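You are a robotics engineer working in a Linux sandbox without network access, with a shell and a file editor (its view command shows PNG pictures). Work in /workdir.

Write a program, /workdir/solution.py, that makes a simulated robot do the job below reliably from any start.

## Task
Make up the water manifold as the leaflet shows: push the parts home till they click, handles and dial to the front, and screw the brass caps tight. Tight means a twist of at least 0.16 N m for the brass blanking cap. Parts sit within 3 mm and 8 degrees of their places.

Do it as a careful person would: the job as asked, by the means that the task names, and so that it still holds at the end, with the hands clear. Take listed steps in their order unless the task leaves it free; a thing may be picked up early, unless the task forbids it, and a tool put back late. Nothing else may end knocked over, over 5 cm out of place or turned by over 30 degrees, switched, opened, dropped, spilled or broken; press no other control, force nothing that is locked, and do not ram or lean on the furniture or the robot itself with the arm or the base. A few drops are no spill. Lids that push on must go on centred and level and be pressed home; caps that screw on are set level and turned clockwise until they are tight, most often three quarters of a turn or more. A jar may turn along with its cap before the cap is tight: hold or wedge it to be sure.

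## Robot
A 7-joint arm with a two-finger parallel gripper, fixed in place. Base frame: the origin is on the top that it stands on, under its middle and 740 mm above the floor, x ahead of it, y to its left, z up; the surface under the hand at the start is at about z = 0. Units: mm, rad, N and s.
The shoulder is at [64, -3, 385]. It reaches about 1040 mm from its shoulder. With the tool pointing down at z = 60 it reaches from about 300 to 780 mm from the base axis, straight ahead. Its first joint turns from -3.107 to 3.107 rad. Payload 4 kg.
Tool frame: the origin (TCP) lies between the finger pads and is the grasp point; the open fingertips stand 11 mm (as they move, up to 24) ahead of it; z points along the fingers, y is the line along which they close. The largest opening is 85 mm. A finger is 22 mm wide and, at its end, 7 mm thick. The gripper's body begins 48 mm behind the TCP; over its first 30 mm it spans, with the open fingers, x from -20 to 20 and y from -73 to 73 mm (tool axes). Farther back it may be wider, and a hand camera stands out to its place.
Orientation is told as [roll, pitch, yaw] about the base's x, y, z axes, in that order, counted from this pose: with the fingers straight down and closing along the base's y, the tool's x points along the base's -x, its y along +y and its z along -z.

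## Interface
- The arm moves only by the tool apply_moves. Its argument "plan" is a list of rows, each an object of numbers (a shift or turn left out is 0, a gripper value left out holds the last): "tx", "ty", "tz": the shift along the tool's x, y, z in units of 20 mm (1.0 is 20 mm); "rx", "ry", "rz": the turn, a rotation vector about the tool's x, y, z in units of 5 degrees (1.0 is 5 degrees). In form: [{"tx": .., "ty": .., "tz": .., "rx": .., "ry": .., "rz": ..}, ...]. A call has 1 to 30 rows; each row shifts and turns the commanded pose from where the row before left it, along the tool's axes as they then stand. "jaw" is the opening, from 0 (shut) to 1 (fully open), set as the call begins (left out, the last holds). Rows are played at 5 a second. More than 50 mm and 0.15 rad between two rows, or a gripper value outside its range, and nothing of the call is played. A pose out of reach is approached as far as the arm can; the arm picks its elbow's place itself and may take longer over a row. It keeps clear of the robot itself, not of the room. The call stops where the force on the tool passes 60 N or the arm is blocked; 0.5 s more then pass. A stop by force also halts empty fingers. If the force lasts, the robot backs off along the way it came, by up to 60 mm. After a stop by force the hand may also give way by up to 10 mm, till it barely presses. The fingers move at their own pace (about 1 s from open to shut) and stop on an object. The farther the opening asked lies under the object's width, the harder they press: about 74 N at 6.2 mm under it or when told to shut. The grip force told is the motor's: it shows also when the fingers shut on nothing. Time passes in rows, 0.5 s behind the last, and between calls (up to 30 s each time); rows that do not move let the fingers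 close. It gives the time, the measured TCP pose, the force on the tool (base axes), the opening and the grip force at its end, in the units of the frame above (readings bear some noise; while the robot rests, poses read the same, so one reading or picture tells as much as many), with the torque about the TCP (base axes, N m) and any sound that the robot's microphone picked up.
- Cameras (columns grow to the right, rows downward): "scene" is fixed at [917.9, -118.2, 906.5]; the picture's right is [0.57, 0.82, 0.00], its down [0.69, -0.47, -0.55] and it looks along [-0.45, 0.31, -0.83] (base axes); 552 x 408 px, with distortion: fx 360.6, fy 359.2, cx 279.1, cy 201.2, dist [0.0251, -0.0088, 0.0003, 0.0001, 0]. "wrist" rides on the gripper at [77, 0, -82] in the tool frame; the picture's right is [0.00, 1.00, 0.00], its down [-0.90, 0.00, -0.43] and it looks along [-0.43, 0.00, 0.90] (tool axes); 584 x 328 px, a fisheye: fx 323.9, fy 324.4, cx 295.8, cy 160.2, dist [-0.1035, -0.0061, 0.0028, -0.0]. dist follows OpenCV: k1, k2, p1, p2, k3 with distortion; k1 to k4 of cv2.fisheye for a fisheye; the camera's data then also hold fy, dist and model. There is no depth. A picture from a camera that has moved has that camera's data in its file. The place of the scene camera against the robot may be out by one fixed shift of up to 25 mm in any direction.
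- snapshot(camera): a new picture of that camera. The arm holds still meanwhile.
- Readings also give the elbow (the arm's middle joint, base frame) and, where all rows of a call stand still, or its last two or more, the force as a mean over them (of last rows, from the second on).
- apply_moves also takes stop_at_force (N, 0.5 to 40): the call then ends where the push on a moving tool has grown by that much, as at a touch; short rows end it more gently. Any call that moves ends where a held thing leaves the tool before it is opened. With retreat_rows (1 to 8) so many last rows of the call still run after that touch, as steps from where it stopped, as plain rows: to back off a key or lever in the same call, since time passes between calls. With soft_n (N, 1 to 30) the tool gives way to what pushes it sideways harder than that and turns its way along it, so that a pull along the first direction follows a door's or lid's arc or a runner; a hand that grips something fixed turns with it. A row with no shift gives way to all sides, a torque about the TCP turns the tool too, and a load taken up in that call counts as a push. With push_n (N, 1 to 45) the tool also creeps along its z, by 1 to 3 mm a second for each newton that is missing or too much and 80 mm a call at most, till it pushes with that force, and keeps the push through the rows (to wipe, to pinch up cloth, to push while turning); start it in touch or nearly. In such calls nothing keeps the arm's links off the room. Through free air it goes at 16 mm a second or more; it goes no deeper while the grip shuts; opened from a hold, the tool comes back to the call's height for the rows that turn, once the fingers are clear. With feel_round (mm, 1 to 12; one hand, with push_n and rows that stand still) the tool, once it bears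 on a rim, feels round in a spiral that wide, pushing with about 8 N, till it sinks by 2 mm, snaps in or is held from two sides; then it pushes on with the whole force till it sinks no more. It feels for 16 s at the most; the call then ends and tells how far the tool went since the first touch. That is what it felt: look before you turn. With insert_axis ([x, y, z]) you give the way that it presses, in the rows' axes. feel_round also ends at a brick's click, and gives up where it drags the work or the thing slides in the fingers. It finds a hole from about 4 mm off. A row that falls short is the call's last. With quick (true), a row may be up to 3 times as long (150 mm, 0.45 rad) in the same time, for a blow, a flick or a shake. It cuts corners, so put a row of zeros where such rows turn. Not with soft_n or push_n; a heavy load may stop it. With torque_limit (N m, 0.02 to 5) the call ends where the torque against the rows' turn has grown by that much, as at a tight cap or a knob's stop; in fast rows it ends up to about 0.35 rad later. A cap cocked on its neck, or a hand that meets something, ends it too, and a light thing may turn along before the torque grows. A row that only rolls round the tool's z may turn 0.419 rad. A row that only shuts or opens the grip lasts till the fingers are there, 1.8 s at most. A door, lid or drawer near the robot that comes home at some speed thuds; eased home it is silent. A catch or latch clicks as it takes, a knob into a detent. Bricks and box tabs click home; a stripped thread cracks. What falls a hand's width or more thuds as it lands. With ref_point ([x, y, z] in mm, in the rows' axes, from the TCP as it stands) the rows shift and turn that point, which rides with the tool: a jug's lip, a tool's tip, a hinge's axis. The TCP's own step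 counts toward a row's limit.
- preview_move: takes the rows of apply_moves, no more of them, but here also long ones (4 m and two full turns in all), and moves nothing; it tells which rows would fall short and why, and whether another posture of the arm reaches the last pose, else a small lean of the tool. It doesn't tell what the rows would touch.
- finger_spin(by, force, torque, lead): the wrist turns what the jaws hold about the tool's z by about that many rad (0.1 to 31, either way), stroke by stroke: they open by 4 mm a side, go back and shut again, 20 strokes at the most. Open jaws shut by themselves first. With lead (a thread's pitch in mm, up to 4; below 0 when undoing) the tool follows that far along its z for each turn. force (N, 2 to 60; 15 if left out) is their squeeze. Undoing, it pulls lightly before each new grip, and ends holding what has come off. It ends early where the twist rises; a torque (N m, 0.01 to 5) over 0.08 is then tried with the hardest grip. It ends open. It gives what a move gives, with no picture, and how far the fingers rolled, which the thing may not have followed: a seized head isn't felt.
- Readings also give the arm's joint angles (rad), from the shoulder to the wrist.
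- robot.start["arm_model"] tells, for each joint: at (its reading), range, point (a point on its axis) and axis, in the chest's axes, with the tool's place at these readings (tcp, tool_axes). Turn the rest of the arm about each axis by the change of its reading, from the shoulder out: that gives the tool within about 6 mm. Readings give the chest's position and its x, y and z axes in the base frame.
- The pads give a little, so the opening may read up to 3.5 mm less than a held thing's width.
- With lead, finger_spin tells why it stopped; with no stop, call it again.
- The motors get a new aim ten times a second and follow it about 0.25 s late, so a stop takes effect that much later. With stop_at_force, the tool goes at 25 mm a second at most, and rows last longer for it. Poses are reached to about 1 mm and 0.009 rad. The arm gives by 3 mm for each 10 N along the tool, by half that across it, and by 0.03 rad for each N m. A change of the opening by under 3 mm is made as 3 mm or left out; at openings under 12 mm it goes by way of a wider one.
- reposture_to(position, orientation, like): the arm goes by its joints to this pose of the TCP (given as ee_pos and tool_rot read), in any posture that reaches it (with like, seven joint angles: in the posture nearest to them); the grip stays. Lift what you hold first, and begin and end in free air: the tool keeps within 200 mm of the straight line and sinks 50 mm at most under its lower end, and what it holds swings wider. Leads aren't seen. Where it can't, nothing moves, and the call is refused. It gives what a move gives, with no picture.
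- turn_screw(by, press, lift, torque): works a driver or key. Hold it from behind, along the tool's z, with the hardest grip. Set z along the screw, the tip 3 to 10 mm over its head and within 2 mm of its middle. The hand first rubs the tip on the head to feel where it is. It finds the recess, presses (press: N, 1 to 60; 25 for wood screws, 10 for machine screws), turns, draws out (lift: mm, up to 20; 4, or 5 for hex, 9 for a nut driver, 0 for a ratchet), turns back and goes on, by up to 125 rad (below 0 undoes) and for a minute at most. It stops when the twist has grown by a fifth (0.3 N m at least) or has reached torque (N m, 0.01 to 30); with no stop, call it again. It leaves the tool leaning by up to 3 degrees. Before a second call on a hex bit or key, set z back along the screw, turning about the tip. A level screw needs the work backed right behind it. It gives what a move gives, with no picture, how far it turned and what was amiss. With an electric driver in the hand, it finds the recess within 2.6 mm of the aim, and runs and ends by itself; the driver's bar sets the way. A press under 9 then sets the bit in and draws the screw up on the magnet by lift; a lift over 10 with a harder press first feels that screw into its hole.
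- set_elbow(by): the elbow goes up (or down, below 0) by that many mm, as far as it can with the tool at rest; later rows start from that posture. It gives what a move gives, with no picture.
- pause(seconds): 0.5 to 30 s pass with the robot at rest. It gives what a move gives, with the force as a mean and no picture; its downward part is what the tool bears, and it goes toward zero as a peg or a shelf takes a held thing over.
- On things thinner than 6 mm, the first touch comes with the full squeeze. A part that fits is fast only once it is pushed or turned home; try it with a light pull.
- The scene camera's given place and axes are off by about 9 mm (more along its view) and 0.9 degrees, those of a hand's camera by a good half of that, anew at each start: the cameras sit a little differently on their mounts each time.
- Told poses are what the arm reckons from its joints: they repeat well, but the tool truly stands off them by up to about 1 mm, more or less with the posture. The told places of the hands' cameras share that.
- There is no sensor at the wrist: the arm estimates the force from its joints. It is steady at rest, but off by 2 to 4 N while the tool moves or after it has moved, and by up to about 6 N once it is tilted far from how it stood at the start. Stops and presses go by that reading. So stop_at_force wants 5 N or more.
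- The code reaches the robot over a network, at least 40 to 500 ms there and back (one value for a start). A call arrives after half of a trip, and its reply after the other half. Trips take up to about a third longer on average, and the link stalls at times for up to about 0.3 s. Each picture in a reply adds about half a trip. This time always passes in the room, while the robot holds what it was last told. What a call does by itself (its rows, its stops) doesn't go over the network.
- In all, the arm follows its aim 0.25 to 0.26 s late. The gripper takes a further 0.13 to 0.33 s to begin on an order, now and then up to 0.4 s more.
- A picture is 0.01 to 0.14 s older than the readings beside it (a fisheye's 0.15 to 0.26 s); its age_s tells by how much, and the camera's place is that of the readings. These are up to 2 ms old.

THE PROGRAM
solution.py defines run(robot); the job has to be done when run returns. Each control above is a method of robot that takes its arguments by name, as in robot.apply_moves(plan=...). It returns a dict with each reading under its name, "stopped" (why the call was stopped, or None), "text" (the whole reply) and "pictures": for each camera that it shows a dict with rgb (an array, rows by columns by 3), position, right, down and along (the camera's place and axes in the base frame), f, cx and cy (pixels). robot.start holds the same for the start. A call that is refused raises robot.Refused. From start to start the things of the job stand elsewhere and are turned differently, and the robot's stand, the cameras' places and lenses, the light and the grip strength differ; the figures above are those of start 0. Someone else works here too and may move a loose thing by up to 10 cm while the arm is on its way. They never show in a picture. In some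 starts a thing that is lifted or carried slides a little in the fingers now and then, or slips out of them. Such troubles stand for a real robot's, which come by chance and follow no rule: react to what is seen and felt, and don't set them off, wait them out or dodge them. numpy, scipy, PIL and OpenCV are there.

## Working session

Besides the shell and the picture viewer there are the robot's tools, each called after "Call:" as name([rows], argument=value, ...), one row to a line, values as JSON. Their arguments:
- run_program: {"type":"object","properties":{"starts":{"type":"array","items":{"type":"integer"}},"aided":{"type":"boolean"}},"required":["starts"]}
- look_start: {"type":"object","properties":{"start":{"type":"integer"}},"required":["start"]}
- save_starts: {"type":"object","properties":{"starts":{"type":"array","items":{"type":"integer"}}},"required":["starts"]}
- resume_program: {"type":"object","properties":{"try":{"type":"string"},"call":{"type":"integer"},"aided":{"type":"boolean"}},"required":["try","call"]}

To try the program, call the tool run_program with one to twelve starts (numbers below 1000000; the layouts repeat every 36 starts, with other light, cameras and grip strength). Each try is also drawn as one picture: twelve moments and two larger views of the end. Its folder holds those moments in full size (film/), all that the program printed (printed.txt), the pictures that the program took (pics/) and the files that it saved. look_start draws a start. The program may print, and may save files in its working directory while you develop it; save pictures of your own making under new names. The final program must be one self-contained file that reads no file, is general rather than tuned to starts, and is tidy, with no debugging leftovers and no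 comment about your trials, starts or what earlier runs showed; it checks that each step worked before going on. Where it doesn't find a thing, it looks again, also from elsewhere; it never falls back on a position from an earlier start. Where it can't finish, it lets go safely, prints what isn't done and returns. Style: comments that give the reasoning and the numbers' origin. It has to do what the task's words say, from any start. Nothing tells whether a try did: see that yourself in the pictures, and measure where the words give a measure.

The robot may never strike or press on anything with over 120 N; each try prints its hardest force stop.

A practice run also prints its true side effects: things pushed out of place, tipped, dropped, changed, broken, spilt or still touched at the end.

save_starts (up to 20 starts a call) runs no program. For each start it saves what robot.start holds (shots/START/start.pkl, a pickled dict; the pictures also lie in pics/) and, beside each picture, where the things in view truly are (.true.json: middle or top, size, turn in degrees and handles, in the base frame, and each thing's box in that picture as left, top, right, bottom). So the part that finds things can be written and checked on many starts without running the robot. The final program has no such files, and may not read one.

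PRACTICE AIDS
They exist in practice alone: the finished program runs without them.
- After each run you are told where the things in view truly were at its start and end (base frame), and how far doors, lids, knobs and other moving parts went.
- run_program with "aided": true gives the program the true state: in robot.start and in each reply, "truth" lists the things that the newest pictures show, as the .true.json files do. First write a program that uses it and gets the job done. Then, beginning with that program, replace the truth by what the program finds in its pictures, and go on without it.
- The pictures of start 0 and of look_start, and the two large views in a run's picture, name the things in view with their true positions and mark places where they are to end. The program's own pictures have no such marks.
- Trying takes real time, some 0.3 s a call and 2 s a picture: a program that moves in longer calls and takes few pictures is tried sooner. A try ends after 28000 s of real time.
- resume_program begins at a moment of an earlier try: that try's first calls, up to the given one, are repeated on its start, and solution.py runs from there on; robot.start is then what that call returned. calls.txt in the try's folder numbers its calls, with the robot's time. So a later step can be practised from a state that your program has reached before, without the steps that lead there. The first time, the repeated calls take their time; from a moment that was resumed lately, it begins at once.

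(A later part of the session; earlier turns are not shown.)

```bash
cd /workdir; cat src/s2_arm.py
```

```text
# ---------------------------------------------------------------------------- the arm

OPEN = 85
SHOULDER = np.array([60., 0, 385])      # where the first two joints' axes cross
UPPER_ARM, FOREARM = 421, 314
WRIST = 309                             # from the TCP back to the wrist's middle joint
DOWN = np.diag([1., -1, -1, 1])         # fingers down, camera outwards: the last joint's middle
UPRIGHT = np.diag([-1., 1, -1])         # the tool's axes where its told orientation is zero
WIDEST_SWING = 1.3                      # of any joint but the last; the tool then keeps near the straight line
SPRING = 0.38                           # mm that the arm gives for each N of downward push


def fingertip(width):
    """How far the fingertips stand ahead of the TCP: the fingers swing on 57 mm links."""
    return 24.3 - 57.15 * (1 - np.cos(np.arcsin((width / 2 - 5.5) / 57.15)))


def hand_body():
    """Palm, body, camera and the arm's last links, in the tool frame."""
    return Thing("hand", [box((-20, -45, -88), (20, 45, -47)), rod(-140, -80, 38), rod(-355, -140, 45),
                          box((-52, -25, -116), (0, 25, -80)), box((30, -15, -111), (96, 15, -79)),
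                          box((0, -48, -161), (78, 48, -136))], np.eye(4))


BODY_POINTS = np.concatenate([s.skin(14 if s.half[2] < 50 else 25) for s in hand_body().solids])
BODY_POINTS = BODY_POINTS[hand_body().distance(BODY_POINTS) > -0.1]


@functools.lru_cache(maxsize=64)
def hand_points(width):
    """Points on the hand's surface at this opening, in the tool frame."""
    tip, half = fingertip(width), width / 2
    knots = [-90, -68, tip - 44, tip - 30, tip - 17, tip]
    knuckle = 60 + 0.14 * width
    points = []
    for z in spaced(-90, tip, 6):
        outer = np.interp(z, knots, [knuckle, knuckle, half + 29, half + 15, half + 9, half + 7])
        inner = np.interp(z, knots, [30, 30, half + 3, half, half, half])
        side = np.interp(z, knots, [20, 20, 19, 12, 11, 11])
        section = np.r_[lattice([-side, side], spaced(inner, outer - 8, 10), [z]),
                        lattice([-min(side, 14), 0, min(side, 14)], [outer], [z])]
        points += [section, section * [1, -1, 1]]
    return np.concatenate(points + [BODY_POINTS])


def tool_pose(reading):
    pose = shift(reading["ee_pos"])
    pose[:3, :3] = Rotation.from_euler("xyz", reading["tool_rot"]).as_matrix() @ UPRIGHT
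    return pose


def lean_of(tool):
    return np.arccos(np.clip(-tool[2, 2], -1, 1))


def to_polar(pose):
    """A tool pose as the arm feels it: bearing, reach and height of the wrist, lean (2), spin."""
    wrist = pose[:3, 3] - WRIST * pose[:3, 2] - SHOULDER
    bearing = np.arctan2(wrist[1], wrist[0])
    local = turn(-Z * bearing) @ pose
    lean = np.cross(-Z, local[:3, 2])
    lean *= np.arccos(np.clip(-local[2, 2], -1, 1)) / max(np.linalg.norm(lean), 1e-9)
    spin = yaw_of(DOWN @ turn(-lean) @ local)
    return np.array([bearing, np.hypot(*wrist[:2]), wrist[2], lean[0], lean[1], spin])


def from_polar(bearing, reach, height, lean_x, lean_y, spin):
    return (shift(SHOULDER) @ turn(Z * bearing) @ shift([reach, 0, height]) @ turn([lean_x, lean_y, 0])
            @ DOWN @ turn(Z * spin) @ shift(Z * WRIST))


def strain(pose):
    """How awkward a pose is for the arm with its elbow up: 0 is easy, inf is out of reach."""
    bearing, reach, height, _, _, spin = to_polar(pose)
    span = np.hypot(reach, height)
    # The elbow's range leaves the wrist 243 to 735 from the shoulder; beyond 1.75 rad to the
    # left the upper arm comes near the pole.
    if not 246 < span < 722 or reach < 150 or not -2.4 < bearing < 1.75:
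        return np.inf
    slope = np.arctan2(height, reach) - np.arccos((FOREARM ** 2 + span ** 2 - UPPER_ARM ** 2) / (2 * FOREARM * span))
    forearm = np.array([np.cos(slope) * np.cos(bearing), np.cos(slope) * np.sin(bearing), np.sin(slope)])
    bend = np.arccos(np.clip(forearm @ pose[:3, 2], -1, 1))
    if bend > 1.95:
        return np.inf
    return (max(0, 290 - span) / 35 + max(0, 265 - span) / 4 + max(0, span - 680) / 40 + max(0, bend - 1.6) * 3
            + max(0, 0.35 - bend) * 3 + max(0, abs(spin) - 2) * 1.5 + max(0, bearing - 1.4) * 3)


class Joints:
    """The arm's kinematics, from the model that the robot gives at the start."""

    def __init__(self, start):
        model = start["arm_model"]
        chest = shift(start["chest position"])
        chest[:3, :3] = np.array(start["chest axes"]).T
        self.zero = np.array(model["at"])
        # The joints keep a little short of their ends; the elbow's last bit is needed close to the robot.
        self.range = np.array(model["range"]) + np.outer([0.06, 0.06, 0.06, 0.005, 0.06, 0.06, 0.06], [1, -1])
        self.points = carry(chest, np.array(model["point"]))
        self.axes = unit(np.array(model["axis"]) @ chest[:3, :3].T)
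        axes = np.array(model["tool_axes"])
        self.tool = chest @ frame(model["tcp"], axes[2], axes[0])

    def forward(self, angles):
        """The tool's pose, and a point on each joint's axis with the axes' directions."""
        moved, points, axes = np.eye(4), [], []
        for point, axis, angle in zip(self.points, self.axes, angles - self.zero):
            points.append(moved[:3, :3] @ point + moved[:3, 3])
            axes.append(moved[:3, :3] @ axis)
            step = turn(axis * angle)
            step[:3, 3] = point - step[:3, :3] @ point
            moved = moved @ step
        return moved @ self.tool, np.array(points), np.array(axes)

    def track(self, angles, path):
        """The joint angles at the end of a path, or None where the arm cannot follow it.

        Like the arm's controller this takes the least joint motion.
        """
        for goal in path:
            for _ in range(8):
                pose, points, axes = self.forward(angles)
                spin = cv2.Rodrigues(goal[:3, :3] @ pose[:3, :3].T)[0][:, 0]
                error = np.r_[(goal[:3, 3] - pose[:3, 3]) / 300, spin]
                if np.linalg.norm(error) < 0.004:
                    break
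                jacobian = np.c_[np.cross(axes, pose[:3, 3] - points) / 300, axes].T
                step = jacobian.T @ np.linalg.solve(jacobian @ jacobian.T + 5e-4 * np.eye(6), error)
                angles = np.clip(angles + step, *self.range.T)
            else:
                return None
        return angles

    def postures(self, pose, near):
        """Joint angles for a tool pose, the easiest first.  They differ in the elbow's swing and the wrist's flip.

        The last is the one to which rows would lead from the posture near.
        """
        wrist = pose[:3, 3] - WRIST * pose[:3, 2] - SHOULDER
        cosine = (wrist @ wrist - UPPER_ARM ** 2 - FOREARM ** 2) / (2 * UPPER_ARM * FOREARM)
        options = []
        for swing in np.arange(-3, 4) * 0.35:
            angles = np.array([0, 0, swing, np.arccos(np.clip(cosine, -1, 1)), 0, 0, 0])
            x, y, z = self.forward(angles)[1][5] - SHOULDER
            ahead = np.sqrt(max(wrist[:2] @ wrist[:2] - y * y, 0))
            angles[0] = np.arctan2(wrist[1], wrist[0]) - np.arctan2(y, ahead)
            angles[1] = np.arctan2(ahead, wrist[2]) - np.arctan2(x, z)
            # The wrist's three joints turn about the tool's -z, -y and -z.
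            rest = self.forward(angles)[0][:3, :3].T @ pose[:3, :3]
            hand = np.array([np.arctan2(rest[1, 2], rest[0, 2]), np.arccos(np.clip(rest[2, 2], -1, 1)),
                             np.arctan2(rest[2, 1], -rest[2, 0])])
            for wrist_angles in (-hand, wrap(hand * [-1, 1, -1] + [np.pi, 0, np.pi])):
                posture = np.r_[angles[:4], wrist_angles]
                # Short moves from there want room to the joints' ends and to the pole, and a bent wrist.
                cramped = np.maximum(0, np.abs(posture[4:]) - (1.5, 1.7, 2.3)).sum() + max(0, posture[0] - 1.2)
                cost = abs(swing) + 3 * cramped + 3 * max(0, 0.35 - hand[1]) + 0.25 * np.abs(posture - near).max()
                options.append((cost, posture))
        for _, posture in sorted(options, key=lambda option: option[0])[:9] + [(0, near)]:
            exact = self.track(np.clip(posture, *self.range.T), [pose])
            if exact is not None:
                yield exact


def link_points(points):
    """Points along the upper arm and the forearm, which are about 50 mm in radius."""
    return np.r_[np.linspace(points[2], points[3], 6), np.linspace(points[3], points[5], 9)]


class Arm:
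    """Moves the tool clear of the known things, and keeps count of the commanded pose."""

    def __init__(self, robot, obstacles):
        self.robot, self.obstacles = robot, obstacles
        self.joints = Joints(robot.start)
        self.reading = robot.start
        self.pose = tool_pose(self.reading)
        self.opening = OPEN
        self.load = None            # points of a held part, in the tool frame
        self.sounds = ""            # the names of all that was heard, one after the other

    @property
    def measured(self):
        return tool_pose(self.reading)

    @property
    def angles(self):
        return np.array(self.reading["joint angles"])

    @property
    def force(self):
        return np.array(self.reading["ft_force"])

    @property
    def width(self):
        return self.reading["gripper_width"]

    def call(self, control, **arguments):
        try:
            self.reading = getattr(self.robot, control)(**arguments)
        except self.robot.Refused as refusal:
            raise Refusal(f"{control} was refused: {refusal}")
        self.sounds += str(self.reading.get("heard") or "")
        return self.reading["stopped"]

    def play(self, path, **options):
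        """Plays up to 30 poses as rows.  Returns why the call stopped early, or None."""
        rows = []
        for a, b in zip([self.pose] + path, path):
            move, spin = difference(a, b)
            values = np.r_[move / 20, spin / (5 * DEG)]
            rows.append(dict(zip(("tx", "ty", "tz", "rx", "ry", "rz"), values.tolist())))
        stopped = self.call("apply_moves", plan=rows, **options)
        self.pose = path[-1]
        if not stopped and "out of reach" in self.reading["text"]:
            stopped = "out of reach"
        if stopped:
            self.pose = self.measured
        return stopped

    def move(self, goal, step=30):
        """A short straight move that is expected to meet nothing."""
        self.follow(straight(self.pose, goal, step))

    def feel(self, goal, force, step=5):
        """A slow straight move that ends at a touch.  Tells whether there was one."""
        path = straight(self.pose, goal, step)
        for first in range(0, len(path), 30):
            stopped = self.play(path[first:first + 30], stop_at_force=force)
            if stopped and "as much as was asked" not in stopped:
                raise Trouble(stopped)
            if stopped:
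                return True
        return False

    def aim(self, goal):
        """What to command to get to a goal farther on: the joints' friction holds the tool off by up to 2 mm."""
        return shift((self.pose - self.measured)[:3, 3].clip(-2, 2)) @ goal

    def swing(self, goal, posture, splits=3):
        """Takes the tool to a pose by turning each joint evenly to its angle in the posture.

        The robot refuses a wide swing or picks a way of its own for it, so that is made in pieces.
        Rows will do for a small piece that it refuses, as it does near its pole.
        """
        if np.abs(posture - self.angles)[:6].max() < WIDEST_SWING:
            orientation = Rotation.from_matrix(goal[:3, :3] @ UPRIGHT).as_euler("xyz")
            with contextlib.suppress(Refusal):
                stopped = self.call("reposture_to", position=goal[:3, 3].tolist(), orientation=orientation.tolist(),
                                    like=posture.tolist())
                self.pose = self.measured if stopped else goal
                if stopped:
                    raise Trouble(stopped)
                return
        if not splits:
            print("rows instead of a swing", self.angles.round(2).tolist(), posture.round(2).tolist())
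            return self.move(goal)
        half_way = (self.angles + posture) / 2
        self.swing(self.joints.forward(half_way)[0], half_way, splits - 1)
        self.swing(goal, posture, splits - 1)

    def roll(self, goal):
        """Turns the tool about its own axis by the last joint alone, so that the others do not shake it."""
        self.swing(goal, self.angles - np.eye(7)[6] * difference(self.measured, goal)[1][2])

    def grip(self, opening):
        if abs(opening - self.opening) > 0.5:
            self.opening = opening
            self.play([self.pose], jaw=min(opening / OPEN, 1))

    def follow(self, path):
        """Plays a path that is expected to meet nothing."""
        for first in range(0, len(path), 30):
            stopped = self.play(path[first:first + 30])
            if stopped:
                raise Trouble(stopped)
        move, spin = difference(self.pose, self.measured)
        if np.linalg.norm(move) > 6 or np.linalg.norm(spin) > 0.05:
            self.pose = self.measured
            raise Trouble("the tool fell short of its pose")

    def clearance(self, poses, opening, load=None, ignore=(), limit=30):
        """For each tool pose the least gap between the things and the hand with its load."""
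        points = hand_points(opening) if load is None else np.r_[hand_points(opening), load]
        things = [t for t in self.obstacles() if t not in ignore]
        return gaps(things, carry(np.array(poses), points), limit).min(-1)

    @staticmethod
    def hop(poses, points, things, margin):
        """Lifts a row of poses into the lowest arch on which the points pass over the things, or gives None."""
        points = carry(np.array(poses), points)
        lifts = np.maximum(0, margin - points[..., 2].min(-1))
        for _ in range(24):
            raised = points + lifts[:, None, None] * Z
            blocked = gaps(things, raised, margin).min(-1) < margin
            if not blocked.any():
                return [shift(Z * lift) @ pose for lift, pose in zip(lifts, poses)]
            # The neighbours of a blocked pose rise too, since the hand sweeps what lies between.
            lifts += 18 * (np.convolve(blocked, [1, 1, 1])[1:-1] > 0)
            lifts = np.minimum(np.maximum.accumulate(lifts), np.maximum.accumulate(lifts[::-1])[::-1])
        return None

    def can_swing(self, angles, posture, points, things, margin):
        """Whether the hand's points and the arm's links stay clear on the even way between two postures."""
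        count = int(np.abs(posture - angles) @ (24, 24, 12, 18, 8, 10, 4)) + 2       # the hand then steps by some 30 mm
        tools, places, _ = map(np.array, zip(*map(self.joints.forward, np.linspace(angles, posture, count))))
        links = gaps([t for t in things if t.name != "stand"], np.array([link_points(p) for p in places]), 70).min(-1)
        points = carry(tools[1:], points)
        # An arm that stands too near to something may still move away from it.
        return links.min() >= links[0] and points[..., 2].min() > margin and gaps(things, points, margin).min() >= margin

    def swings(self, angles, arch, *room):
        """Poses with their postures that lead to the arch's end: at once if that is free, else by way of its middle."""
        postures = self.joints.postures(arch[-1], angles)
        for posture in itertools.islice(postures, 2) if len(arch) > 1 else postures:
            if self.can_swing(angles, posture, *room):
                return [(arch[-1], posture)]
        if len(arch) == 1:
            raise NoWay("the arm has no free way")
        first = self.swings(angles, arch[:len(arch) // 2], *room)
        return first + self.swings(first[-1][1], arch[len(arch) // 2:], *room)

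    def plan(self, start, angles, goal, opening, load=None, ignore=()):
        """A free way up, round the robot's axis and down: its top at the start, its swings, its last posture.

        The long part goes by the joints, since rows would let the elbow sag and the wrist flip over.
        """
        points = hand_points(opening) if load is None else np.r_[hand_points(opening), load]
        things = [t for t in self.obstacles() if t not in ignore]
        a, b = to_polar(start), to_polar(goal)
        change = np.abs(b - a)
        length = change[0] * max(a[1], b[1]) + np.hypot(*change[1:3]) + 150 * np.hypot(*change[3:5])
        count = int(max(length / 42, (np.linalg.norm(change[3:]) + change[0]) / 0.16)) + 2
        # A higher arch leaves room for the wrist to flip over; a closer one gets out of a tight corner.
        for height, margin in ((20, 13), (60, 13), (10, 7)):
            arch = self.hop([from_polar(*p) for p in np.linspace(a, b, count)], points, things, height)
            if arch is None:
                continue
            up, down = straight(start, arch[0], 25), straight(arch[-1], goal, 25)
            at_top = self.joints.track(angles, up)
            room = self.clearance([start] + up + down, opening, ignore=ignore, limit=1)
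            if at_top is None or room.min() < min(room[0], 0):
                continue
            with contextlib.suppress(NoWay):
                swings = self.swings(at_top, arch[1:], points, things, margin)
                at_goal = self.joints.track(swings[-1][1], down)
                if at_goal is not None:
                    return arch[0], swings, at_goal
        raise NoWay("the arm has no free way")

    def go(self, goal, opening=None):
        """Travels to a pose over whatever stands between.  An empty hand takes the opening on the way."""
        width = self.width if opening is None else max(opening, self.width)
        top, swings, _ = self.plan(self.pose, self.angles, goal, width, self.load)
        if top[2, 3] > self.pose[2, 3] + 1:
            self.move(top)
        if opening is not None:
            self.grip(opening)
        for pose, posture in swings:
            self.swing(pose, posture)
        if goal[2, 3] < self.pose[2, 3] - 1:
            self.move(goal)
```

```bash
cd /workdir; cat src/s3_vis.py
```

```text
# ---------------------------------------------------------------------------- pictures

# How each colour looks beside the bench's wood, which takes out exposure and colour cast.  A row
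# is a share, then mean and spread of three log ratios: brightness, red to green, blue to green.
# The figures are the clusters that the things' pixels form in light, in shade and in glare.
COLOURS = {
    "bench": [(0.60, 0.0, 0.12, 0.0, 0.018, 0.0, 0.026), (0.20, -0.3, 0.3, 0.02, 0.022, -0.02, 0.035),
              (0.17, 0.13, 0.12, -0.04, 0.022, 0.06, 0.032), (0.02, -1.0, 0.5, 0.0, 0.05, 0.0, 0.07)],
    "white": [(0.8, 0.42, 0.18, -0.17, 0.03, 0.24, 0.036), (0.2, -0.1, 0.28, -0.11, 0.05, 0.16, 0.06)],
    "dial": [(1.0, 0.2, 0.3, -0.17, 0.03, 0.24, 0.04)],
    "dark": [(0.8, -0.55, 0.42, -0.17, 0.032, 0.25, 0.038), (0.2, -1.4, 0.35, -0.05, 0.07, 0.08, 0.1)],
    "brass": [(0.5, -0.4, 0.4, 0.03, 0.055, -0.41, 0.09), (0.45, -0.9, 0.35, 0.17, 0.07, -0.68, 0.17),
              (0.05, 0.4, 0.15, -0.08, 0.06, -0.4, 0.12)],
    "polished": [(0.45, -0.4, 0.4, 0.03, 0.055, -0.41, 0.09), (0.35, -0.9, 0.35, 0.17, 0.07, -0.68, 0.17),
                 (0.15, 0.55, 0.25, -0.13, 0.07, -0.2, 0.2), (0.05, 0.55, 0.15, -0.18, 0.04, 0.16, 0.12)],
    "copper": [(0.45, -0.8, 0.25, 0.53, 0.07, -0.52, 0.13), (0.4, -0.65, 0.35, 0.35, 0.1, -0.27, 0.12),
               (0.15, -2.1, 0.4, 0.66, 0.22, 0.0, 0.25)],
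    "blue": [(0.6, -0.35, 0.3, -0.6, 0.12, 0.78, 0.09), (0.4, -0.3, 0.45, -0.36, 0.1, 0.6, 0.11)],
    "red": [(0.5, -0.85, 0.35, 0.9, 0.16, 0.07, 0.1), (0.5, -0.2, 0.3, 0.47, 0.22, 0.19, 0.06)],
    "green": [(0.65, -0.75, 0.35, -0.76, 0.15, -0.29, 0.1), (0.35, -0.2, 0.3, -0.5, 0.14, -0.05, 0.11)],
}
ANY_COLOUR = 0.06       # density of a colour that is none of these
# A colour only has to be likelier than the bench, since white in shade may look like dark in glare.
# But the gauge's dial has to be told from its back.
RIVALS = {"bench": [], "dial": ["bench", "dark"]}
# Pure white has no hue left; it comes from white things and from glare on brass.
BURNT_OUT = {"white": 0.9, "dial": 0.9, "polished": 0.7, "brass": 0.5, "bench": -0.5}
CLIPPED = 250           # a channel that reads more than this may truly be any brighter
TO_RATIOS = np.float32([[1 / 3, 1, 0], [1 / 3, -1, -1], [1 / 3, 0, 1]])


def log_colours(rgb):
    """Brightness and the two colour ratios; 8 counts are added to calm the noise in the dark."""
    return np.log(rgb.astype(np.float32) + 8) @ TO_RATIOS


def colour_misfit(logs, clipped, colour):
    """How the pixels differ from a colour, once their clipped channels are raised to suit it."""
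    misfit, some = logs - np.float32(colour), clipped.any(-1)
    excess, clipped = misfit[some] @ np.linalg.inv(TO_RATIOS), clipped[some]
    gain = np.where(clipped, -np.inf, excess).max(-1, keepdims=True)
    misfit[some] = np.where(clipped, np.maximum(excess, gain), excess) @ TO_RATIOS
    return misfit


def colour_evidence(rgb, wood):
    """For each colour an image that runs from -1 (surely not) to 1 (surely so)."""
    image = cv2.GaussianBlur(rgb.astype(np.float32), (0, 0), 0.6)
    logs, clipped = log_colours(image), image > CLIPPED
    # The exposure changes from picture to picture, so the wood's brightness is read from each.
    misfit = colour_misfit(logs, clipped, np.r_[0, wood])
    is_wood = (np.abs(misfit[..., 1:]).max(-1) < 0.06) & ~clipped.all(-1)
    level = np.median(misfit[is_wood, 0]) if is_wood.mean() > 0.05 else np.log(150)
    grain = (1.2 * np.exp(-logs[..., :1])) ** 2
    density = {}
    for colour, rows in COLOURS.items():
        density[colour] = 0
        for share, *figures in rows:
            variance = np.float32(figures[1::2]) ** 2 + grain
            exponent = (colour_misfit(logs, clipped, np.r_[level, wood] + figures[0::2]) ** 2 / variance).sum(-1)
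            density[colour] += share * np.exp(-exponent / 2) / np.sqrt((2 * np.pi) ** 3 * variance.prod(-1))
    evidence = {}
    for colour, own in density.items():
        other = ANY_COLOUR + sum(density[rival] for rival in RIVALS.get(colour, ["bench"]))
        evidence[colour] = ((own - other) / (own + other)).astype(np.float32)
        evidence[colour][clipped.all(-1)] = BURNT_OUT.get(colour, 0)
    return evidence


def edge_tensor(rgb):
    """Products of the colour gradients (xx, xy, yy) over the local brightness."""
    image = cv2.GaussianBlur(rgb.astype(np.float32), (0, 0), 0.7)
    light = cv2.GaussianBlur(image.mean(-1), (0, 0), 5)[..., None] + 25
    # Shadows and highlights change the brightness alone, so a change of hue counts for more.
    image = 2.5 * image - 1.9 * image.mean(-1, keepdims=True)
    gx, gy = (cv2.Scharr(image, -1, *order) / (32 * light) for order in ((1, 0), (0, 1)))
    return np.dstack([(gx * gx).sum(-1), (gx * gy).sum(-1), (gy * gy).sum(-1)])


def told_pose(picture):
    """The camera's pose as the robot tells it: x to the right, y down, z along the view."""
    return frame(picture["position"], picture["along"], np.array(picture["right"], float))


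class View:
    """A picture of the wrist camera.  The camera's mount is shared, so a calibration reaches all views."""

    def __init__(self, picture, camera, width):
        self.camera, self.told = camera, told_pose(picture)
        self.rgb = np.asarray(picture["rgb"])
        self.usable = camera.image_circle.copy()
        hand = hand_points(width)
        for side in (1, -1):
            finger = carry(np.linalg.inv(camera.in_tool @ camera.mount), hand[(hand[:, 2] > -60) & (side * hand[:, 1] > 0)])
            hull = cv2.convexHull(camera.pixels(finger).round().astype(np.int32))
            cv2.fillConvexPoly(self.usable, hull, 0)
            cv2.polylines(self.usable, [hull], True, 0, 21)

    def evidence(self):
        return {colour: image * self.usable for colour, image in colour_evidence(self.rgb, self.camera.wood).items()}

    def edges(self):
        return edge_tensor(self.rgb) * self.usable[..., None]

    @property
    def pose(self):
        return self.told @ self.camera.mount

    @property
    def eye(self):
        return self.pose[:3, 3]

    def project(self, points):
        return self.camera.pixels(carry(np.linalg.inv(self.pose), points))

    def sample(self, image, points):
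        """The image's values where the points show, and 0 outside of the picture."""
        pixels = self.project(points).astype(np.float32)
        table = np.resize(pixels, (pixels.size // 2048 + 1, 1024, 2))       # remap wants short rows
        values = cv2.remap(image, table, None, cv2.INTER_LINEAR).reshape(-1, *image.shape[2:])
        return values[:pixels.size // 2].reshape(pixels.shape[:-1] + image.shape[2:])

    def uncovered(self, thing, grow):
        """A mask of the pixels on which the thing does not show.  Board and rack do not count: parts may lie on them."""
        solids = [solid for solid in thing.solids if solid.colour != "plain"]
        if not solids:
            return 1
        rays = self.camera.rays[::2, ::2] @ self.pose[:3, :3].T
        free = np.isinf(Thing(thing.name, solids, thing.pose).entry(self.eye, rays.reshape(-1, 3), grow))
        return cv2.resize(np.float32(free).reshape(rays.shape[:2]), self.usable.shape[::-1])

    def shows(self, points, hiders, rim=0):
        """Which points lie in the usable part of the picture, rim pixels from its edge, and are not hidden."""
        usable = cv2.erode(self.usable, np.ones((2 * rim + 1,) * 2, np.uint8), borderValue=0)
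        return (self.sample(usable, points) > 0.9) & in_sight(points, self.eye, hiders)


class Camera:
    """The wrist camera.  mount is its true pose relative to the told one, wood the bench's hue."""

    def __init__(self, arm):
        picture = arm.reading["pictures"]["wrist"]
        self.arm, self.mount, self.wood = arm, np.eye(4), None
        self.in_tool = np.linalg.inv(arm.measured) @ told_pose(picture)
        self.focus, self.centre = np.array([picture["f"], picture["fy"]]), np.array([picture["cx"], picture["cy"]])
        self.bend = np.r_[np.array(picture["dist"])[::-1], 1]
        offsets = (np.dstack(np.indices(np.shape(picture["rgb"])[:2])[::-1]) - self.centre + 1e-6) / self.focus
        radius, angles = np.linalg.norm(offsets, axis=-1), np.linspace(0, 1.35, 300)
        angle = np.interp(radius, angles * np.polyval(self.bend, angles ** 2), angles)
        self.rays = np.dstack([unit(offsets) * np.sin(angle)[..., None], np.cos(angle)])
        # The lens lights the picture up to 0.88 focal lengths from its middle.
        self.image_circle = (radius < 0.86).astype(np.float32)
        self.image_circle[[0, -1]] = 0

    def pixels(self, points):
        """Pixels of points in the camera's frame, by OpenCV's fisheye model."""
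        off_axis = np.hypot(points[..., 0], points[..., 1]) + 1e-9
        angle = np.minimum(np.arctan2(off_axis, points[..., 2]), 1.35)
        return points[..., :2] * (angle * np.polyval(self.bend, angle ** 2) / off_axis)[..., None] * self.focus + self.centre

    def shoot(self):
        # A picture is up to 0.26 s old, so the arm has to have stood still for that long.
        self.arm.call("pause", seconds=0.5)
        return View(self.arm.robot.snapshot(camera="wrist")["pictures"]["wrist"], self, self.arm.width)

    def learn_wood(self, views):
        """Of all that shows in pictures from above, the wood is the only large thing that is warm in hue."""
        logs = np.concatenate([log_colours(view.rgb[(view.usable > 0) & (view.rgb.max(-1) < CLIPPED)]) for view in views])
        hues = logs[logs[:, 0] > np.median(logs[:, 0]) - 0.2, 1:]
        warmth = hues[:, 0] - hues[:, 1]
        self.wood = np.median(hues[warmth > np.percentile(warmth, 70)], axis=0)
        for reach in (0.12, 0.08, 0.08):
            self.wood = np.median(hues[np.abs(hues - self.wood).max(-1) < reach], axis=0)

    def viewpoints(self, target, distance, sight, spin):
        """Tool poses that aim the camera at the target, the nearest to the wished sight and spin first."""
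        to_tool, options = np.linalg.inv(self.in_tool), []
        around = frame(target, sight, X + 0.01 * Y)
        for off, side in [(0, 0)] + list(itertools.product((15, 30, 45), range(0, 360, 45))):
            for roll in range(0, 360, 20):
                pose = around @ turn(Z * side * DEG) @ turn(X * off * DEG) @ turn(Z * (roll - side) * DEG)
                tool = pose @ shift(-Z * distance) @ to_tool
                cost = strain(tool) + 3 * off * DEG + 2 * max(0, lean_of(tool) - 30 * DEG)
                if cost < np.inf:
                    options.append((cost + 0.8 * abs(to_polar(tool)[5] - spin), tool))
        for _, tool in sorted(options, key=lambda option: option[0]):
            if (self.arm.clearance([tool], OPEN)[0] >= 20 and carry(tool, hand_points(OPEN))[:, 2].min() > 20
                    and in_sight(target[None], (tool @ self.in_tool)[:3, 3], self.arm.obstacles(), slack=50)[0]):
                yield tool

    def look(self, target, distance, sight=-Z, spin=None):
        """Takes a picture of the target from about this distance."""
        if spin is None:
            spin = np.clip(to_polar(self.arm.pose)[5], -1.5, 1.5)
        for tool in itertools.islice(self.viewpoints(np.array(target, float), distance, sight, spin), 0, 36, 3):
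            try:
                self.arm.go(tool, OPEN)
            except NoWay:
                continue
            return self.shoot()
        raise NoWay("no place from which to look")


# ---------------------------------------------------------------------------- matching models

def cast(thing, eye, step):
    """Points on the thing as an eye in its frame sees it, by colour; "bench" is a halo round it."""
    across = frame(thing.bounds.pose[:3, 3], thing.bounds.pose[:3, 3] - eye, X + 0.1 * Y + 0.01 * Z)
    corners = carry(np.linalg.inv(across) @ thing.bounds.pose, lattice(*zip(-thing.bounds.half, thing.bounds.half)))
    distance = np.linalg.norm(across[:3, 3] - eye)
    reach = np.abs(corners[:, :2] * distance / np.maximum(distance + corners[:, 2:], distance / 3)).max(0) + 12
    rays = unit(carry(across, lattice(*(np.arange(step / 2 - r, r, step) for r in reach), [0])) - eye)
    depths = np.array([solid.entry(eye, rays) for solid in thing.solids])
    depth, colours = depths.min(0), np.array([solid.colour or "" for solid in thing.solids])[depths.argmin(0)]
    inner, outer = (np.min([s.entry(eye, rays, grow) for s in thing.solids if s.colour in COLOURS], axis=0)
                    for grow in (3, 9))
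    halo = np.isinf(inner) & np.isfinite(outer)
    faces = {"bench": eye + rays[halo] * (outer[halo, None] + 9)}
    for colour in sorted(set(colours[np.isfinite(depth)]) & set(COLOURS)):
        hit = np.isfinite(depth) & (colours == colour)
        faces[colour] = eye + rays[hit] * depth[hit, None]
    return faces


class Sketch:
    """How a thing would show in a view: coloured points on its faces and points on its outline."""

    def __init__(self, thing, view, others):
        self.view, pose = view, thing.pose
        eye = carry(np.linalg.inv(pose), view.eye[None])[0]
        pixel = np.linalg.norm(thing.middle - view.eye) / view.camera.focus[0]
        step = max(pixel, np.sqrt(np.prod(np.sort(thing.bounds.half)[1:]) / 250))

        faces = cast(thing, eye, step)
        whole = sum(len(points) for colour, points in faces.items() if colour != "bench")
        self.faces = {colour: points[view.shows(carry(pose, points), others)] for colour, points in faces.items()}
        self.halo = self.faces.pop("bench")
        self.count = sum(map(len, self.faces.values()))
        self.share = self.count / max(whole, 1)
        self.area = self.count * (step / pixel) ** 2            # in pixels
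        points, tangents = map(np.concatenate, zip(*(s.outline(eye, 1.5 * step) for s in thing.solids if s.colour)))
        seen = view.shows(carry(pose, points), others + [thing]) & (thing.distance(points) > -0.1)
        self.outline = points[seen]
        along = view.project(carry(pose, self.outline + tangents[seen])) - view.project(carry(pose, self.outline))
        self.length = np.linalg.norm(along, axis=1) + 1e-9
        ny, nx = along.T / self.length * [[-1], [1]]
        self.across = np.c_[nx * nx, 2 * nx * ny, ny * ny]

    def colour_match(self, poses):
        """From -1 to 1: how well the picture's colours bear out the thing at each of the poses."""
        view = self.view
        total = sum(view.sample(view.evidence[c], carry(poses, p)).sum(-1) for c, p in self.faces.items())
        return total / max(self.count, 1)

    def verdict(self, pose):
        """The colour match, held down where one of the thing's main colours is lacking."""
        each = [self.view.sample(self.view.evidence[c], carry(pose, p)).mean()
                for c, p in self.faces.items() if len(p) > self.count / 8]
        return min(self.colour_match(pose), min(each) + 0.8)

    def halo_match(self, poses):
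        return self.view.sample(self.view.evidence["bench"], carry(poses, self.halo)).sum(-1) / max(len(self.halo), 1)

    def edge_match(self, poses):
        """From 0 to about 1: how well the picture's edges follow the outline."""
        tensor = self.view.sample(self.view.edges, carry(poses, self.outline))
        across = np.maximum((tensor * self.across).sum(-1), 0)
        strength = np.log1p(across / (0.002 + tensor[..., 0] + tensor[..., 2] - across).clip(0.002)) / 3
        return strength @ self.length / max(self.length.sum(), 1e-9)

    def match(self, poses):
        return self.colour_match(poses) + 0.3 * self.halo_match(poses) + self.edge_match(poses)


def refine(thing, views, others, reach, finest=0.15, slant=0):
    """Moves the thing to where it matches the views best, within reach (x, y, z, yaw), coarse to fine.

    The axis of a lying part may also rise or fall by up to slant.  Returns the colour match and the
    edge match there; a view counts by the area that it shows.
    """
    step = np.r_[reach, slant] / 2
    for level in itertools.count():
        if level in (0, 2):
            sketches = [s for s in (Sketch(thing, view, others) for view in views) if s.count > 8 and s.share > 0.25]
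            if not sketches:
                return -1, 0
            weights = np.array([s.area for s in sketches]) / sum(s.area for s in sketches)
        offsets = lattice(*(np.arange(-2, 3) * s if s else [0] for s in step))
        # Up to three figures change at once, in batches: that bounds the time and the memory.
        offsets = offsets[np.count_nonzero(offsets, axis=1) <= 3]
        across = np.cross(Z, thing.pose[:3, 2])
        turns = {(yaw, rise): shift(thing.middle) @ turn(Z * yaw + across * rise) @ shift(-thing.middle) @ thing.pose
                 for yaw, rise in np.unique(offsets[:, 3:], axis=0)}
        poses = np.array([turns[yaw, rise] for yaw, rise in offsets[:, 3:]])
        poses[:, :3, 3] += offsets[:, :3]
        scores = np.concatenate([weights @ [s.match(poses[i:i + 64]) for s in sketches] for i in range(0, len(poses), 64)])
        thing.pose = poses[np.argmax(scores - 1e-6 * np.abs(offsets).sum(1))]
        if step[:3].max() <= finest:
            return weights @ [(s.verdict(thing.pose), s.edge_match(thing.pose)) for s in sketches]
        step /= 2


class Chart:
    """Maps that pool several views, leaving out where known things show.

    They cover a level rectangle, given by two corners in the frame of a pose, with cells step apart.
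    """

    def __init__(self, views, known, pose, corners, step):
        self.views, self.pose, self.step = views, pose, step
        self.axes = [np.arange(corners[0][i], corners[1][i], step) for i in (0, 1)]
        self.masks, self.tables = [view.usable for view in views], {}
        for thing in known:
            self.cover(thing)

    def cover(self, thing):
        self.masks = [mask * view.uncovered(thing, 4) for mask, view in zip(self.masks, self.views)]

    def covers(self, point):
        local = carry(np.linalg.inv(self.pose), point[None])[0]
        return all(axis[0] < local[i] < axis[-1] for i, axis in enumerate(self.axes))

    def evidence(self, colour, height):
        """The map of a colour's evidence at a height; near and steep views count the most."""
        if height not in self.tables:
            grid = carry(self.pose, lattice(*self.axes, [height])).reshape(len(self.axes[0]), -1, 3)
            self.tables[height] = [(view.project(grid).astype(np.float32),
                                    np.float32(400 * view.eye[2] / np.linalg.norm(grid - view.eye, axis=-1) ** 2) ** 2)
                                   for view in self.views]
        total, weight = 0, 0.02
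        for view, mask, (pixels, trust) in zip(self.views, self.masks, self.tables[height]):
            total += trust * cv2.remap(view.evidence[colour] * mask, pixels, None, cv2.INTER_LINEAR)
            weight += trust * cv2.remap(mask, pixels, None, cv2.INTER_LINEAR)
        return total / weight

    def search(self, thing, rest):
        """Scores and poses of the three best matches of the thing in this way of resting."""
        # From straight above a standing pipe shows next to nothing, so that is drawn from one side.
        eye = 3000 * (Z + 0.4 * X * (thing.kind == "pipe" and is_upright(rest)))
        faces = cast(thing, carry(np.linalg.inv(rest), eye[None])[0], self.step / 2)
        # A colour counts by the root of its area, so that a small handle tells the valves apart.
        inside = sum(np.sqrt(len(points)) for colour, points in faces.items() if colour != "bench")
        # The thing is cut into level layers of one colour; each is slid over the map for its height.
        layers = []
        for colour, points in faces.items():
            points = carry(rest, points)
            levels = points[:, 2] // 40
            for level in set(levels):
                layer = points[levels == level]
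                weight = 0.7 / len(points) if colour == "bench" else 1 / (inside * np.sqrt(len(points)))
                layers.append((weight * self.evidence(colour, round(layer[:, 2].mean() / 5) * 5), layer))
        reach = int(max(np.linalg.norm(layer[:, :2], axis=1).max() for _, layer in layers) / self.step) + 1
        cells = (np.arange(-reach, reach + 2) - 0.5) * self.step
        yaws, scores = spaced(0, 2 * np.pi, 2 / reach)[1:], []
        for yaw in yaws:
            kernels = [np.histogram2d(*carry(turn(Z * yaw), layer)[:, :2].T, cells)[0] for _, layer in layers]
            scores.append(sum(cv2.filter2D(image, -1, kernel, borderType=cv2.BORDER_CONSTANT)
                              for (image, _), kernel in zip(layers, kernels)))
        best, found = np.max(scores, axis=0), []
        for _ in range(3):
            i, j = np.unravel_index(best.argmax(), best.shape)
            yaw = yaws[np.argmax([image[i, j] for image in scores])]
            found.append((best[i, j], self.pose @ on_bench(self.axes[0][i], self.axes[1][j], yaw) @ rest))
            cv2.circle(best, (int(j), int(i)), reach // 2, -9, -1)
        return found


def calibrate(camera, board, close, far):
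    """Finds the camera's mount and the manifold's pose from where the ports' mouths show in the views.

    Close views that differ by the tool's spin tell the mount's side shift, the ports' known
    spacing tells its depth, and the far views its tilt.  Returns the misfit in pixels.
    """
    mouths = np.array([(x, 0, PORT_MOUTH) for x in PORTS], float)
    for views, reach in ((close, (24, 24, 24, 0.06)), (close + far, (4, 4, 0, 0.02))):
        sightings = []
        for view in views:
            seen = Thing("manifold", board.solids, board.pose)
            refine(seen, [view], [], reach, finest=1)
            for mouth in mouths:
                one = Thing("port", port(mouth[0]), seen.pose)
                _, edge = refine(one, [view], [], (2, 2, 0, 0), finest=0.1)
                if edge > 0.3 and view.shows(carry(one.pose, mouth[None]), [], rim=15)[0]:
                    sightings.append((view, mouth, view.project(carry(one.pose, mouth[None]))[0]))

        def misfits(values):
            camera.mount = shift(values[:3]) @ turn(values[3:6] / 1000)
            board.pose = on_bench(values[6], values[7], values[8] / 1000)
            errors = [view.project(carry(board.pose, mouth[None]))[0] - pixel for view, mouth, pixel in sightings]
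            # The mount is off by some 6 mm and 8 mrad; that weak prior steadies the solution.
            return np.r_[np.ravel(errors), values[:6] / (20, 20, 30, 15, 15, 15)]

        if len(sightings) < 8:
            return np.inf
        guess = np.r_[np.zeros(6), board.pose[:2, 3], 1000 * yaw_of(board.pose)]
        errors = misfits(least_squares(misfits, guess, loss="soft_l1", f_scale=0.7).x)[:-6]
    return np.sqrt(np.mean(errors ** 2))
```

```bash
cd /workdir; cat src/s3b_scene.py
```

```text
# ---------------------------------------------------------------------------- finding things

# Least matches with which a thing counts as seen.  Things that are really there score about twice
# as much; paint spots, shadows and the bench's edge may match in colour, but not in their edges.
LEAST_SCORE, LEAST_COLOUR, LEAST_EDGE = 0.5, 0.25, 0.36
CLOSE = 220             # distance for a close look, at which a pixel is 0.7 mm


class Scene:
    """Where the things are, as far as the pictures have shown."""

    def __init__(self, robot, parts):
        self.parts = parts
        self.manifold, self.rack, self.walls, self.leaflet = manifold(), rack(), walls(), leaflet()
        self.fixtures = [stand(), self.manifold, self.rack, self.leaflet]
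        self.arm = Arm(robot, self.obstacles)
        self.camera = Camera(self.arm)
        self.mirages = []           # (part, place) where a far look showed what a close one did not

    def known(self, but=None):
        return [t for t in self.fixtures + self.parts if t.pose is not None and t is not but]

    def missing(self):
        return [part for part in self.parts if part.pose is None]

    def obstacles(self):
        if self.leaflet.pose is None:
            return self.known() + [floor_space(290)] + [self.walls] * (self.walls.pose is not None)
        return self.known() + [self.walls] + [floor_space(100)] * bool(self.missing() and self.arm.load is None)

    def on_manifold(self, point):
        return carry(self.manifold.pose, np.array([point], float))[0]

    def holes(self):
        return carry(self.manifold.pose, np.array(RACK_HOLES))

    def ground(self, point):
        """The height of the wood under a point: the bench, the board or the rack."""
        eye = carry(np.linalg.inv(self.manifold.pose), point[None])[0] * [1, 1, 0] + 100 * Z
        return 100 - min(100, *(thing.solids[-1].entry(eye, -Z[None])[0] for thing in (self.manifold, self.rack)))

    def proposals(self, thing, chart):
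        """Poses worth trying for a thing, each with a bias for the likelier ones."""
        rests = list(thing.rests.values()) if isinstance(thing, Part) else [np.eye(4)]
        found = [(score, 0.15 * (rest is rests[0]), pose) for rest in rests for score, pose in chart.search(thing, rest)]
        found.sort(key=lambda item: -item[0] - item[1])
        found = [item[1:] for item in found[:4] if item[0] > max(LEAST_SCORE, found[0][0] - 0.35)]
        if isinstance(thing, Part):
            found = [(bias, shift(Z * self.ground((pose @ thing.bounds.pose)[:3, 3])) @ pose) for bias, pose in found]
        if thing.kind == "gauge":
            found += [(0, pose @ turn(Z * np.pi)) for _, pose in found]
        if thing.kind == "pipe":
            found += [(0.15, shift(hole)) for hole in self.holes() if chart.covers(hole)]
        if thing.pose is not None:
            found.append((0.25, thing.pose))
        return found

    def identify(self, thing, chart):
        """Gives the thing the pose that the chart's views bear out best, or None.  Tells whether it has one."""
        results, others = [], self.known(but=thing)
        for bias, thing.pose in self.proposals(thing, chart):
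            taken = gaps([t for t in others if isinstance(t, Part)], thing.middle[None], 5)[0] < 3
            if taken or any(t is thing and np.linalg.norm(place - thing.middle) < 30 for t, place in self.mirages):
                continue
            views = [view for view in chart.views if view.shows(thing.middle[None], others)[0]] or chart.views
            views = sorted(views, key=lambda view: np.linalg.norm(view.eye - thing.middle))[:3]
            reach = 2 * chart.step
            colour, edge = refine(thing, views, others, (reach, reach, 0, 0.15), finest=reach / 20)
            if colour > LEAST_COLOUR and edge > LEAST_EDGE:
                results.append((colour + edge + bias, thing.pose))
        thing.pose = max(results, key=lambda result: result[0])[1] if results else None
        return thing.pose is not None

    def survey(self):
        """Finds everything, from high above at first, and calibrates the camera on the way."""
        views = self.find_manifold()
        self.find_leaflet(views)
        for _ in range(2):
            close = []
            for spin in (0, -1.7, 1.7):
                upright = from_polar(to_polar(self.manifold.pose @ DOWN)[0], 400, 0, 0, 0, spin)
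                close.append(self.camera.look(self.on_manifold(PORT_MOUTH * Z), 240, (upright @ self.camera.in_tool)[:3, 2], spin))
            if calibrate(self.camera, self.manifold, close, views) < 0.7:
                break
        else:
            raise Trouble("the ports do not show where they should, so the camera is not calibrated")
        self.rack.pose = self.walls.pose = self.manifold.pose
        refine(self.leaflet, views + close, self.known(but=self.leaflet), (24, 24, 0, 0.08), finest=1)
        # Only a slanting look tells the long pipes from the short ones.
        views.append(self.look_aslant(self.rack.middle + 40 * Z, 300, self.manifold.pose[:3, 1]))
        self.find_parts(views + close)

    def look_aslant(self, target, distance, line, slant=0.5):
        """Looks down along a level line, from the side away from the robot."""
        return self.camera.look(target, distance, unit(-Z - slant * line * np.sign(line @ (target - SHOULDER))))

    def find_manifold(self):
        views = []
        # The walls are not known yet, but there is room straight ahead and where the arm stands now.
        for bearing in to_polar(self.arm.pose)[0] * np.array([0, 0.5, 1]):
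            # Upright, the camera looks back at the near half of the bench; leaning, at the far half.
            for reach, lean in ((400, 0), (330, -28 * DEG)):
                self.arm.go(from_polar(bearing, reach, 420, 0, lean, 0), OPEN)
                views.append(self.camera.shoot())
            self.camera.learn_wood(views)
            if self.identify(self.manifold, Chart(views, self.known(), np.eye(4), ((-100, -750), (950, 750)), 8)):
                break
        else:
            raise Trouble("the manifold is not to be seen")
        # Only the small blue inlet tells its two ends apart, which wants a nearer look.
        views.append(self.camera.look(self.on_manifold(PORT_MOUTH * Z), 400))
        results = []
        for self.manifold.pose in (self.manifold.pose, self.manifold.pose @ turn(Z * np.pi)):
            results.append((refine(self.manifold, views, [], (16, 16, 0, 0.05), finest=1)[0], self.manifold.pose))
        self.manifold.pose = self.rack.pose = self.walls.pose = max(results, key=lambda result: result[0])[1]
        return views

    def find_leaflet(self, views):
        """The leaflet stands behind the manifold.  It is the only tall thing, and it is easily pushed over."""
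        for x in (0, -250, 250):
            try:
                views.append(self.camera.look(self.on_manifold((x, 230, 90)), 520))
            except NoWay:
                continue
            if self.identify(self.leaflet, Chart(views, self.known(), self.manifold.pose, ((-600, -100), (600, 600)), 12)):
                return
        raise Trouble("the leaflet is not to be seen")

    def measure_leaflet(self):
        """The leaflet is light, so a part that has fallen or been pushed against it may have shifted it."""
        views = []
        for end in carry(self.leaflet.pose, lattice((-120, 120), [0], [140])):
            with contextlib.suppress(NoWay):
                views.append(self.camera.look(end, 520))
        refine(self.leaflet, views, self.known(but=self.leaflet), (24, 24, 0, 0.08), finest=1)

    def find_parts(self, views, near=None):
        """Takes pictures of the bench, beginning near a point, until no part is missing."""
        near = self.manifold.middle if near is None else near
        self.spot_parts(views)
        for distance in (480, 300):
            cells = carry(self.manifold.pose, lattice(*(np.arange(a, b, 30) for a, b in list(zip(*BENCH))[:2]), [22]))
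            behind_card = ~in_sight(cells, self.leaflet.middle + 900 * Z, [self.leaflet])
            cells = cells[(gaps(self.known(), cells, 9) > 8) & ~behind_card]
            while self.missing():
                for view in views:
                    range_, drop = np.linalg.norm(cells - view.eye, axis=1), view.eye[2] - 22
                    seen = view.shows(cells, self.known(), rim=20) & (range_ < 1.4 * distance) & (range_ < 1.4 * drop)
                    cells = cells[~seen]
                if not len(cells):
                    break
                around = np.linalg.norm(cells[:, None] - cells, axis=-1) < distance / 3
                best = np.argmax(around.sum(1) ** 0.5 - np.linalg.norm(cells - near, axis=1) / 40)
                target, cells = cells[around[best]].mean(0), cells[np.linalg.norm(cells - cells[best], axis=1) > 65]
                try:
                    views = [self.camera.look(target, distance)]
                except NoWay:
                    continue
                self.check_others(views[0])
                self.spot_parts(views)
        if self.missing():
            raise Trouble("not to be seen: " + ", ".join(part.name for part in self.missing()))

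    def spot_parts(self, views):
        if not views:
            return
        chart = Chart(views, self.known(), self.manifold.pose, BENCH, 3.5)
        # A part that would also fit a piece of another one is sought after that one.
        order = ("valve", "coupler", "gauge", "cap", "pipe")
        for part in sorted(self.missing(), key=lambda part: (order.index(part.kind), -part.length)):
            if self.identify(part, chart):
                chart.cover(part)

    def bears_out(self, part, view):
        """False where the view shows the part's place well, and the part is not there."""
        seen = Thing(part.name, part.solids, part.pose)
        others = self.known(but=part)
        sketch = Sketch(seen, view, others)
        if sketch.share < 0.6 or sketch.area < 80:
            return True
        return refine(seen, [view], others, (5, 5, 0, 0), finest=1.5)[0] > 0.1

    def check_others(self, view, but=None):
        """A loose part that a view does not bear out has been moved, and counts as missing."""
        for part in self.parts:
            if part is not but and part.pose is not None and not part.seated and not self.bears_out(part, view):
                part.pose = None

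    def inspect(self, part):
        """Measures a loose part from close by.  Parts that have left their places are found anew."""
        self.mirages = []
        for _ in range(4):
            near = self.arm.pose[:3, 3]
            if self.missing() or self.leaflet.gap(carry(part.pose, part.skin), 15).min() < 15:
                self.measure_leaflet()
            if self.missing():
                self.find_parts([], near)
            middle, views = part.middle, []
            for view in self.close_looks(part):
                views.append(view)
                self.check_others(view, but=part)
                # A cap's outline hardly tells from one side how it lies.
                if (part.kind != "cap" or len(views) > 1) and self.identify(part, self.chart_round(part, middle, views)):
                    break
            else:
                part.pose = None
                self.mirages.append((part, middle))
            if not self.missing() and np.linalg.norm(part.middle - middle) < 40:
                if self.leans(part) or not self.lies_plainly(part):
                    self.measure_from_sides(part, views)
                if part.kind == "cap":
                    self.tell_cap_end(part, views)
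                return
            self.find_parts(views, middle)
        raise Trouble(f"a close look does not bear out the {part.name}")

    def chart_round(self, part, middle, views):
        return Chart(views, self.known(but=part), shift(middle * [1, 1, 0]), ((-90, -90), (90, 90)), 3)

    def close_looks(self, part):
        """Close views of a part from above and aslant; each is only taken when it is asked for."""
        middle, standing_pipe = part.middle, part.kind == "pipe" and is_upright(part.pose)
        line = self.manifold.pose[:3, 1] if standing_pipe else unit(np.cross(Z, middle - SHOULDER))
        for slant in (0.5, 0) if standing_pipe else (0, 0.5):
            with contextlib.suppress(NoWay):
                yield self.look_aslant(middle, CLOSE, line, slant)

    def leans(self, part):
        """Whether a part touches something else, and so may not rest as it would on the bare bench."""
        standing_pipe = part.kind == "pipe" and is_upright(part.pose)
        return not standing_pipe and gaps(self.known(but=part), carry(part.pose, part.skin), 3).min() < 1.5

    def lies_plainly(self, part):
        """Whether one look is enough to tell the part's height, slant and front."""
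        if part.kind == "pipe" and is_upright(part.pose):
            return np.linalg.norm(self.holes() - part.pose[:3, 3], axis=1).min() < 5
        # From above the gauge's faces look alike when it is on edge, and so do a valve's slants on its lever.
        return not {"gauge": abs(part.pose[2, 0]) < 0.5, "valve": abs(part.pose[2, 0]) > 0.5}.get(part.kind)

    def side_looks(self, part, line):
        """Close views of a part from both ends of a level line; each is only taken when it is asked for."""
        for side in (-0.8, 0.8):
            with contextlib.suppress(NoWay):
                yield self.camera.look(part.middle, CLOSE, unit(side * unit(line * [1, 1, 0]) - Z))

    def measure_from_sides(self, part, views):
        """Finds what does not show from above: a part's way of resting, or its height and slant where it leans."""
        upright, others, first, results = is_upright(part.pose), self.known(but=part), part.pose, []
        views = views + list(self.side_looks(part, first[:3, 0] if upright else np.cross(Z, first[:3, 2])))
        chart, part.pose = self.chart_round(part, part.middle, views), None
        if self.identify(part, chart) and not self.leans(part):
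            print("  sides", part.name, part.middle.round(1), part.pose[:3, 2].round(2), part.pose[:3, 0].round(2))
            return
        poses = [first] + [first @ turn(Z * np.pi)] * (part.kind == "gauge")
        for pose, (rise, reach) in itertools.product(poses, [(0, (4, 4, 4, 0.08)), (18, (12, 12, 20, 0.16))]):
            part.pose = shift(Z * rise) @ pose
            match = refine(part, views, others, reach, finest=0.3, slant=0 if is_upright(pose) else reach[2] / 40)
            results.append((sum(match), part.pose))
        part.pose = max(results, key=lambda result: result[0])[1]
        print("  sides", part.name, [(float(round(r, 2)), (q - poses[0])[:3, 3].round(1).tolist(), float(q[2, 2].round(2))) for r, q in results], part.middle.round(1))

    def tell_cap_end(self, cap, views):
        """A cap has the same outline either way round, but its top is smooth and its mouth is not.

        Seen aslant, a smooth fit leaves under 3 % of the brightness on the top and over 7 % in the mouth.
        """
        disc = lattice(*[spaced(-11, 11, 1)] * 2, [0])
        disc = disc[np.linalg.norm(disc, axis=1) < 11]
        x, y, _ = disc.T
        smooth, upright, doubt = np.c_[x ** 0, x, y, x * x, x * y, y * y], is_upright(cap.pose), 0
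        for view in itertools.chain(views, self.side_looks(cap, cap.pose[:3, 0 if upright else 2])):
            for end, outwards in ((0, -1), (cap.length, 1)):
                points = carry(cap.pose, disc + Z * end)
                facing = outwards * cap.pose[:3, 2] @ unit(view.eye - cap.middle)
                if 0.45 < facing < 0.94 and view.shows(points, self.known(but=cap)).all():
                    light = view.sample(cv2.GaussianBlur(log_colours(view.rgb)[..., 0], (0, 0), 0.7), points)
                    rough = np.std(light - smooth @ np.linalg.lstsq(smooth, light, rcond=None)[0])
                    print(f"  cap end {upright} {end} facing {facing:.2f} rough {rough:.3f}")
                    doubt += outwards * np.log(max(rough, 0.02) / 0.045)
            if upright and abs(doubt) > 0.6:
                break
        if doubt > 0:
            cap.pose = cap.pose @ upside_down(cap.length)

    def looks_at_seat(self, part, from_above):
        """Sets of views of a seated part; each is only taken when it is asked for."""
        for slants in [(0,)] * from_above + [(-0.6, 0.6), (-0.9, 0, 0.9)]:
            yield [self.camera.look(part.middle, CLOSE, unit(s * self.manifold.pose[:3, 1] - Z)) for s in slants]

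    def measure_depth(self, cap):
        """How far a seated cap has gone down its thread.  One that is not there counts as lost."""
        for views in self.looks_at_seat(cap, from_above=False):
            cap.pose = shift(-Z * CAP_TRAVEL / 2) @ cap.seat
            colour, edge = refine(cap, views, self.known(but=cap), (3, 3, 10, 0))
            print(f"  cap at {(cap.pose - cap.seat)[:3, 3].round(1)} colour {colour:.2f} edge {edge:.2f}")
            if colour > LEAST_COLOUR and edge > LEAST_EDGE:
                cap.pose[:2, 3] = cap.seat[:2, 3]
                return cap.seat[2, 3] - cap.pose[2, 3]
        cap.pose, cap.seated = None, False
        raise Trouble("the cap does not show on its valve")

    def measure_front(self, part):
        """How far a seated valve or gauge is turned from the front.  One that is not there counts as lost."""
        # From straight above a valve's lever shows best, unless a cap hides it; the gauge's faces do not show.
        capped = any(other.base is part and other.seated for other in self.parts)
        for views in self.looks_at_seat(part, from_above=part.kind == "valve" and not capped):
            mark, body = Thing("mark", part.solids[-2:]), Thing("body", part.solids[:-2], part.seat)
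            others, results = self.known(but=part) + [body], []
            for angle in range(0, 360, 12):
                mark.pose = part.seat @ turn(Z * angle * DEG)
                sketches = [Sketch(mark, view, others) for view in views]
                results.append((sum(s.colour_match(mark.pose) + s.edge_match(mark.pose) for s in sketches), mark.pose))
            mark.pose = max(results, key=lambda result: result[0])[1]
            colour, edge = refine(mark, views, others, (4, 4, 0, 0.3), finest=0.05)
            angle = difference(part.seat, mark.pose)[1][2]
            print(f"  front {part.name}: {angle / DEG:.1f} colour {colour:.2f} edge {edge:.2f}")
            if colour > LEAST_COLOUR and edge > LEAST_EDGE:
                part.pose = part.seat @ turn(Z * angle)
                return angle
        part.pose, part.seated = None, False
        raise Trouble(f"the {part.name} does not show on its seat")
```

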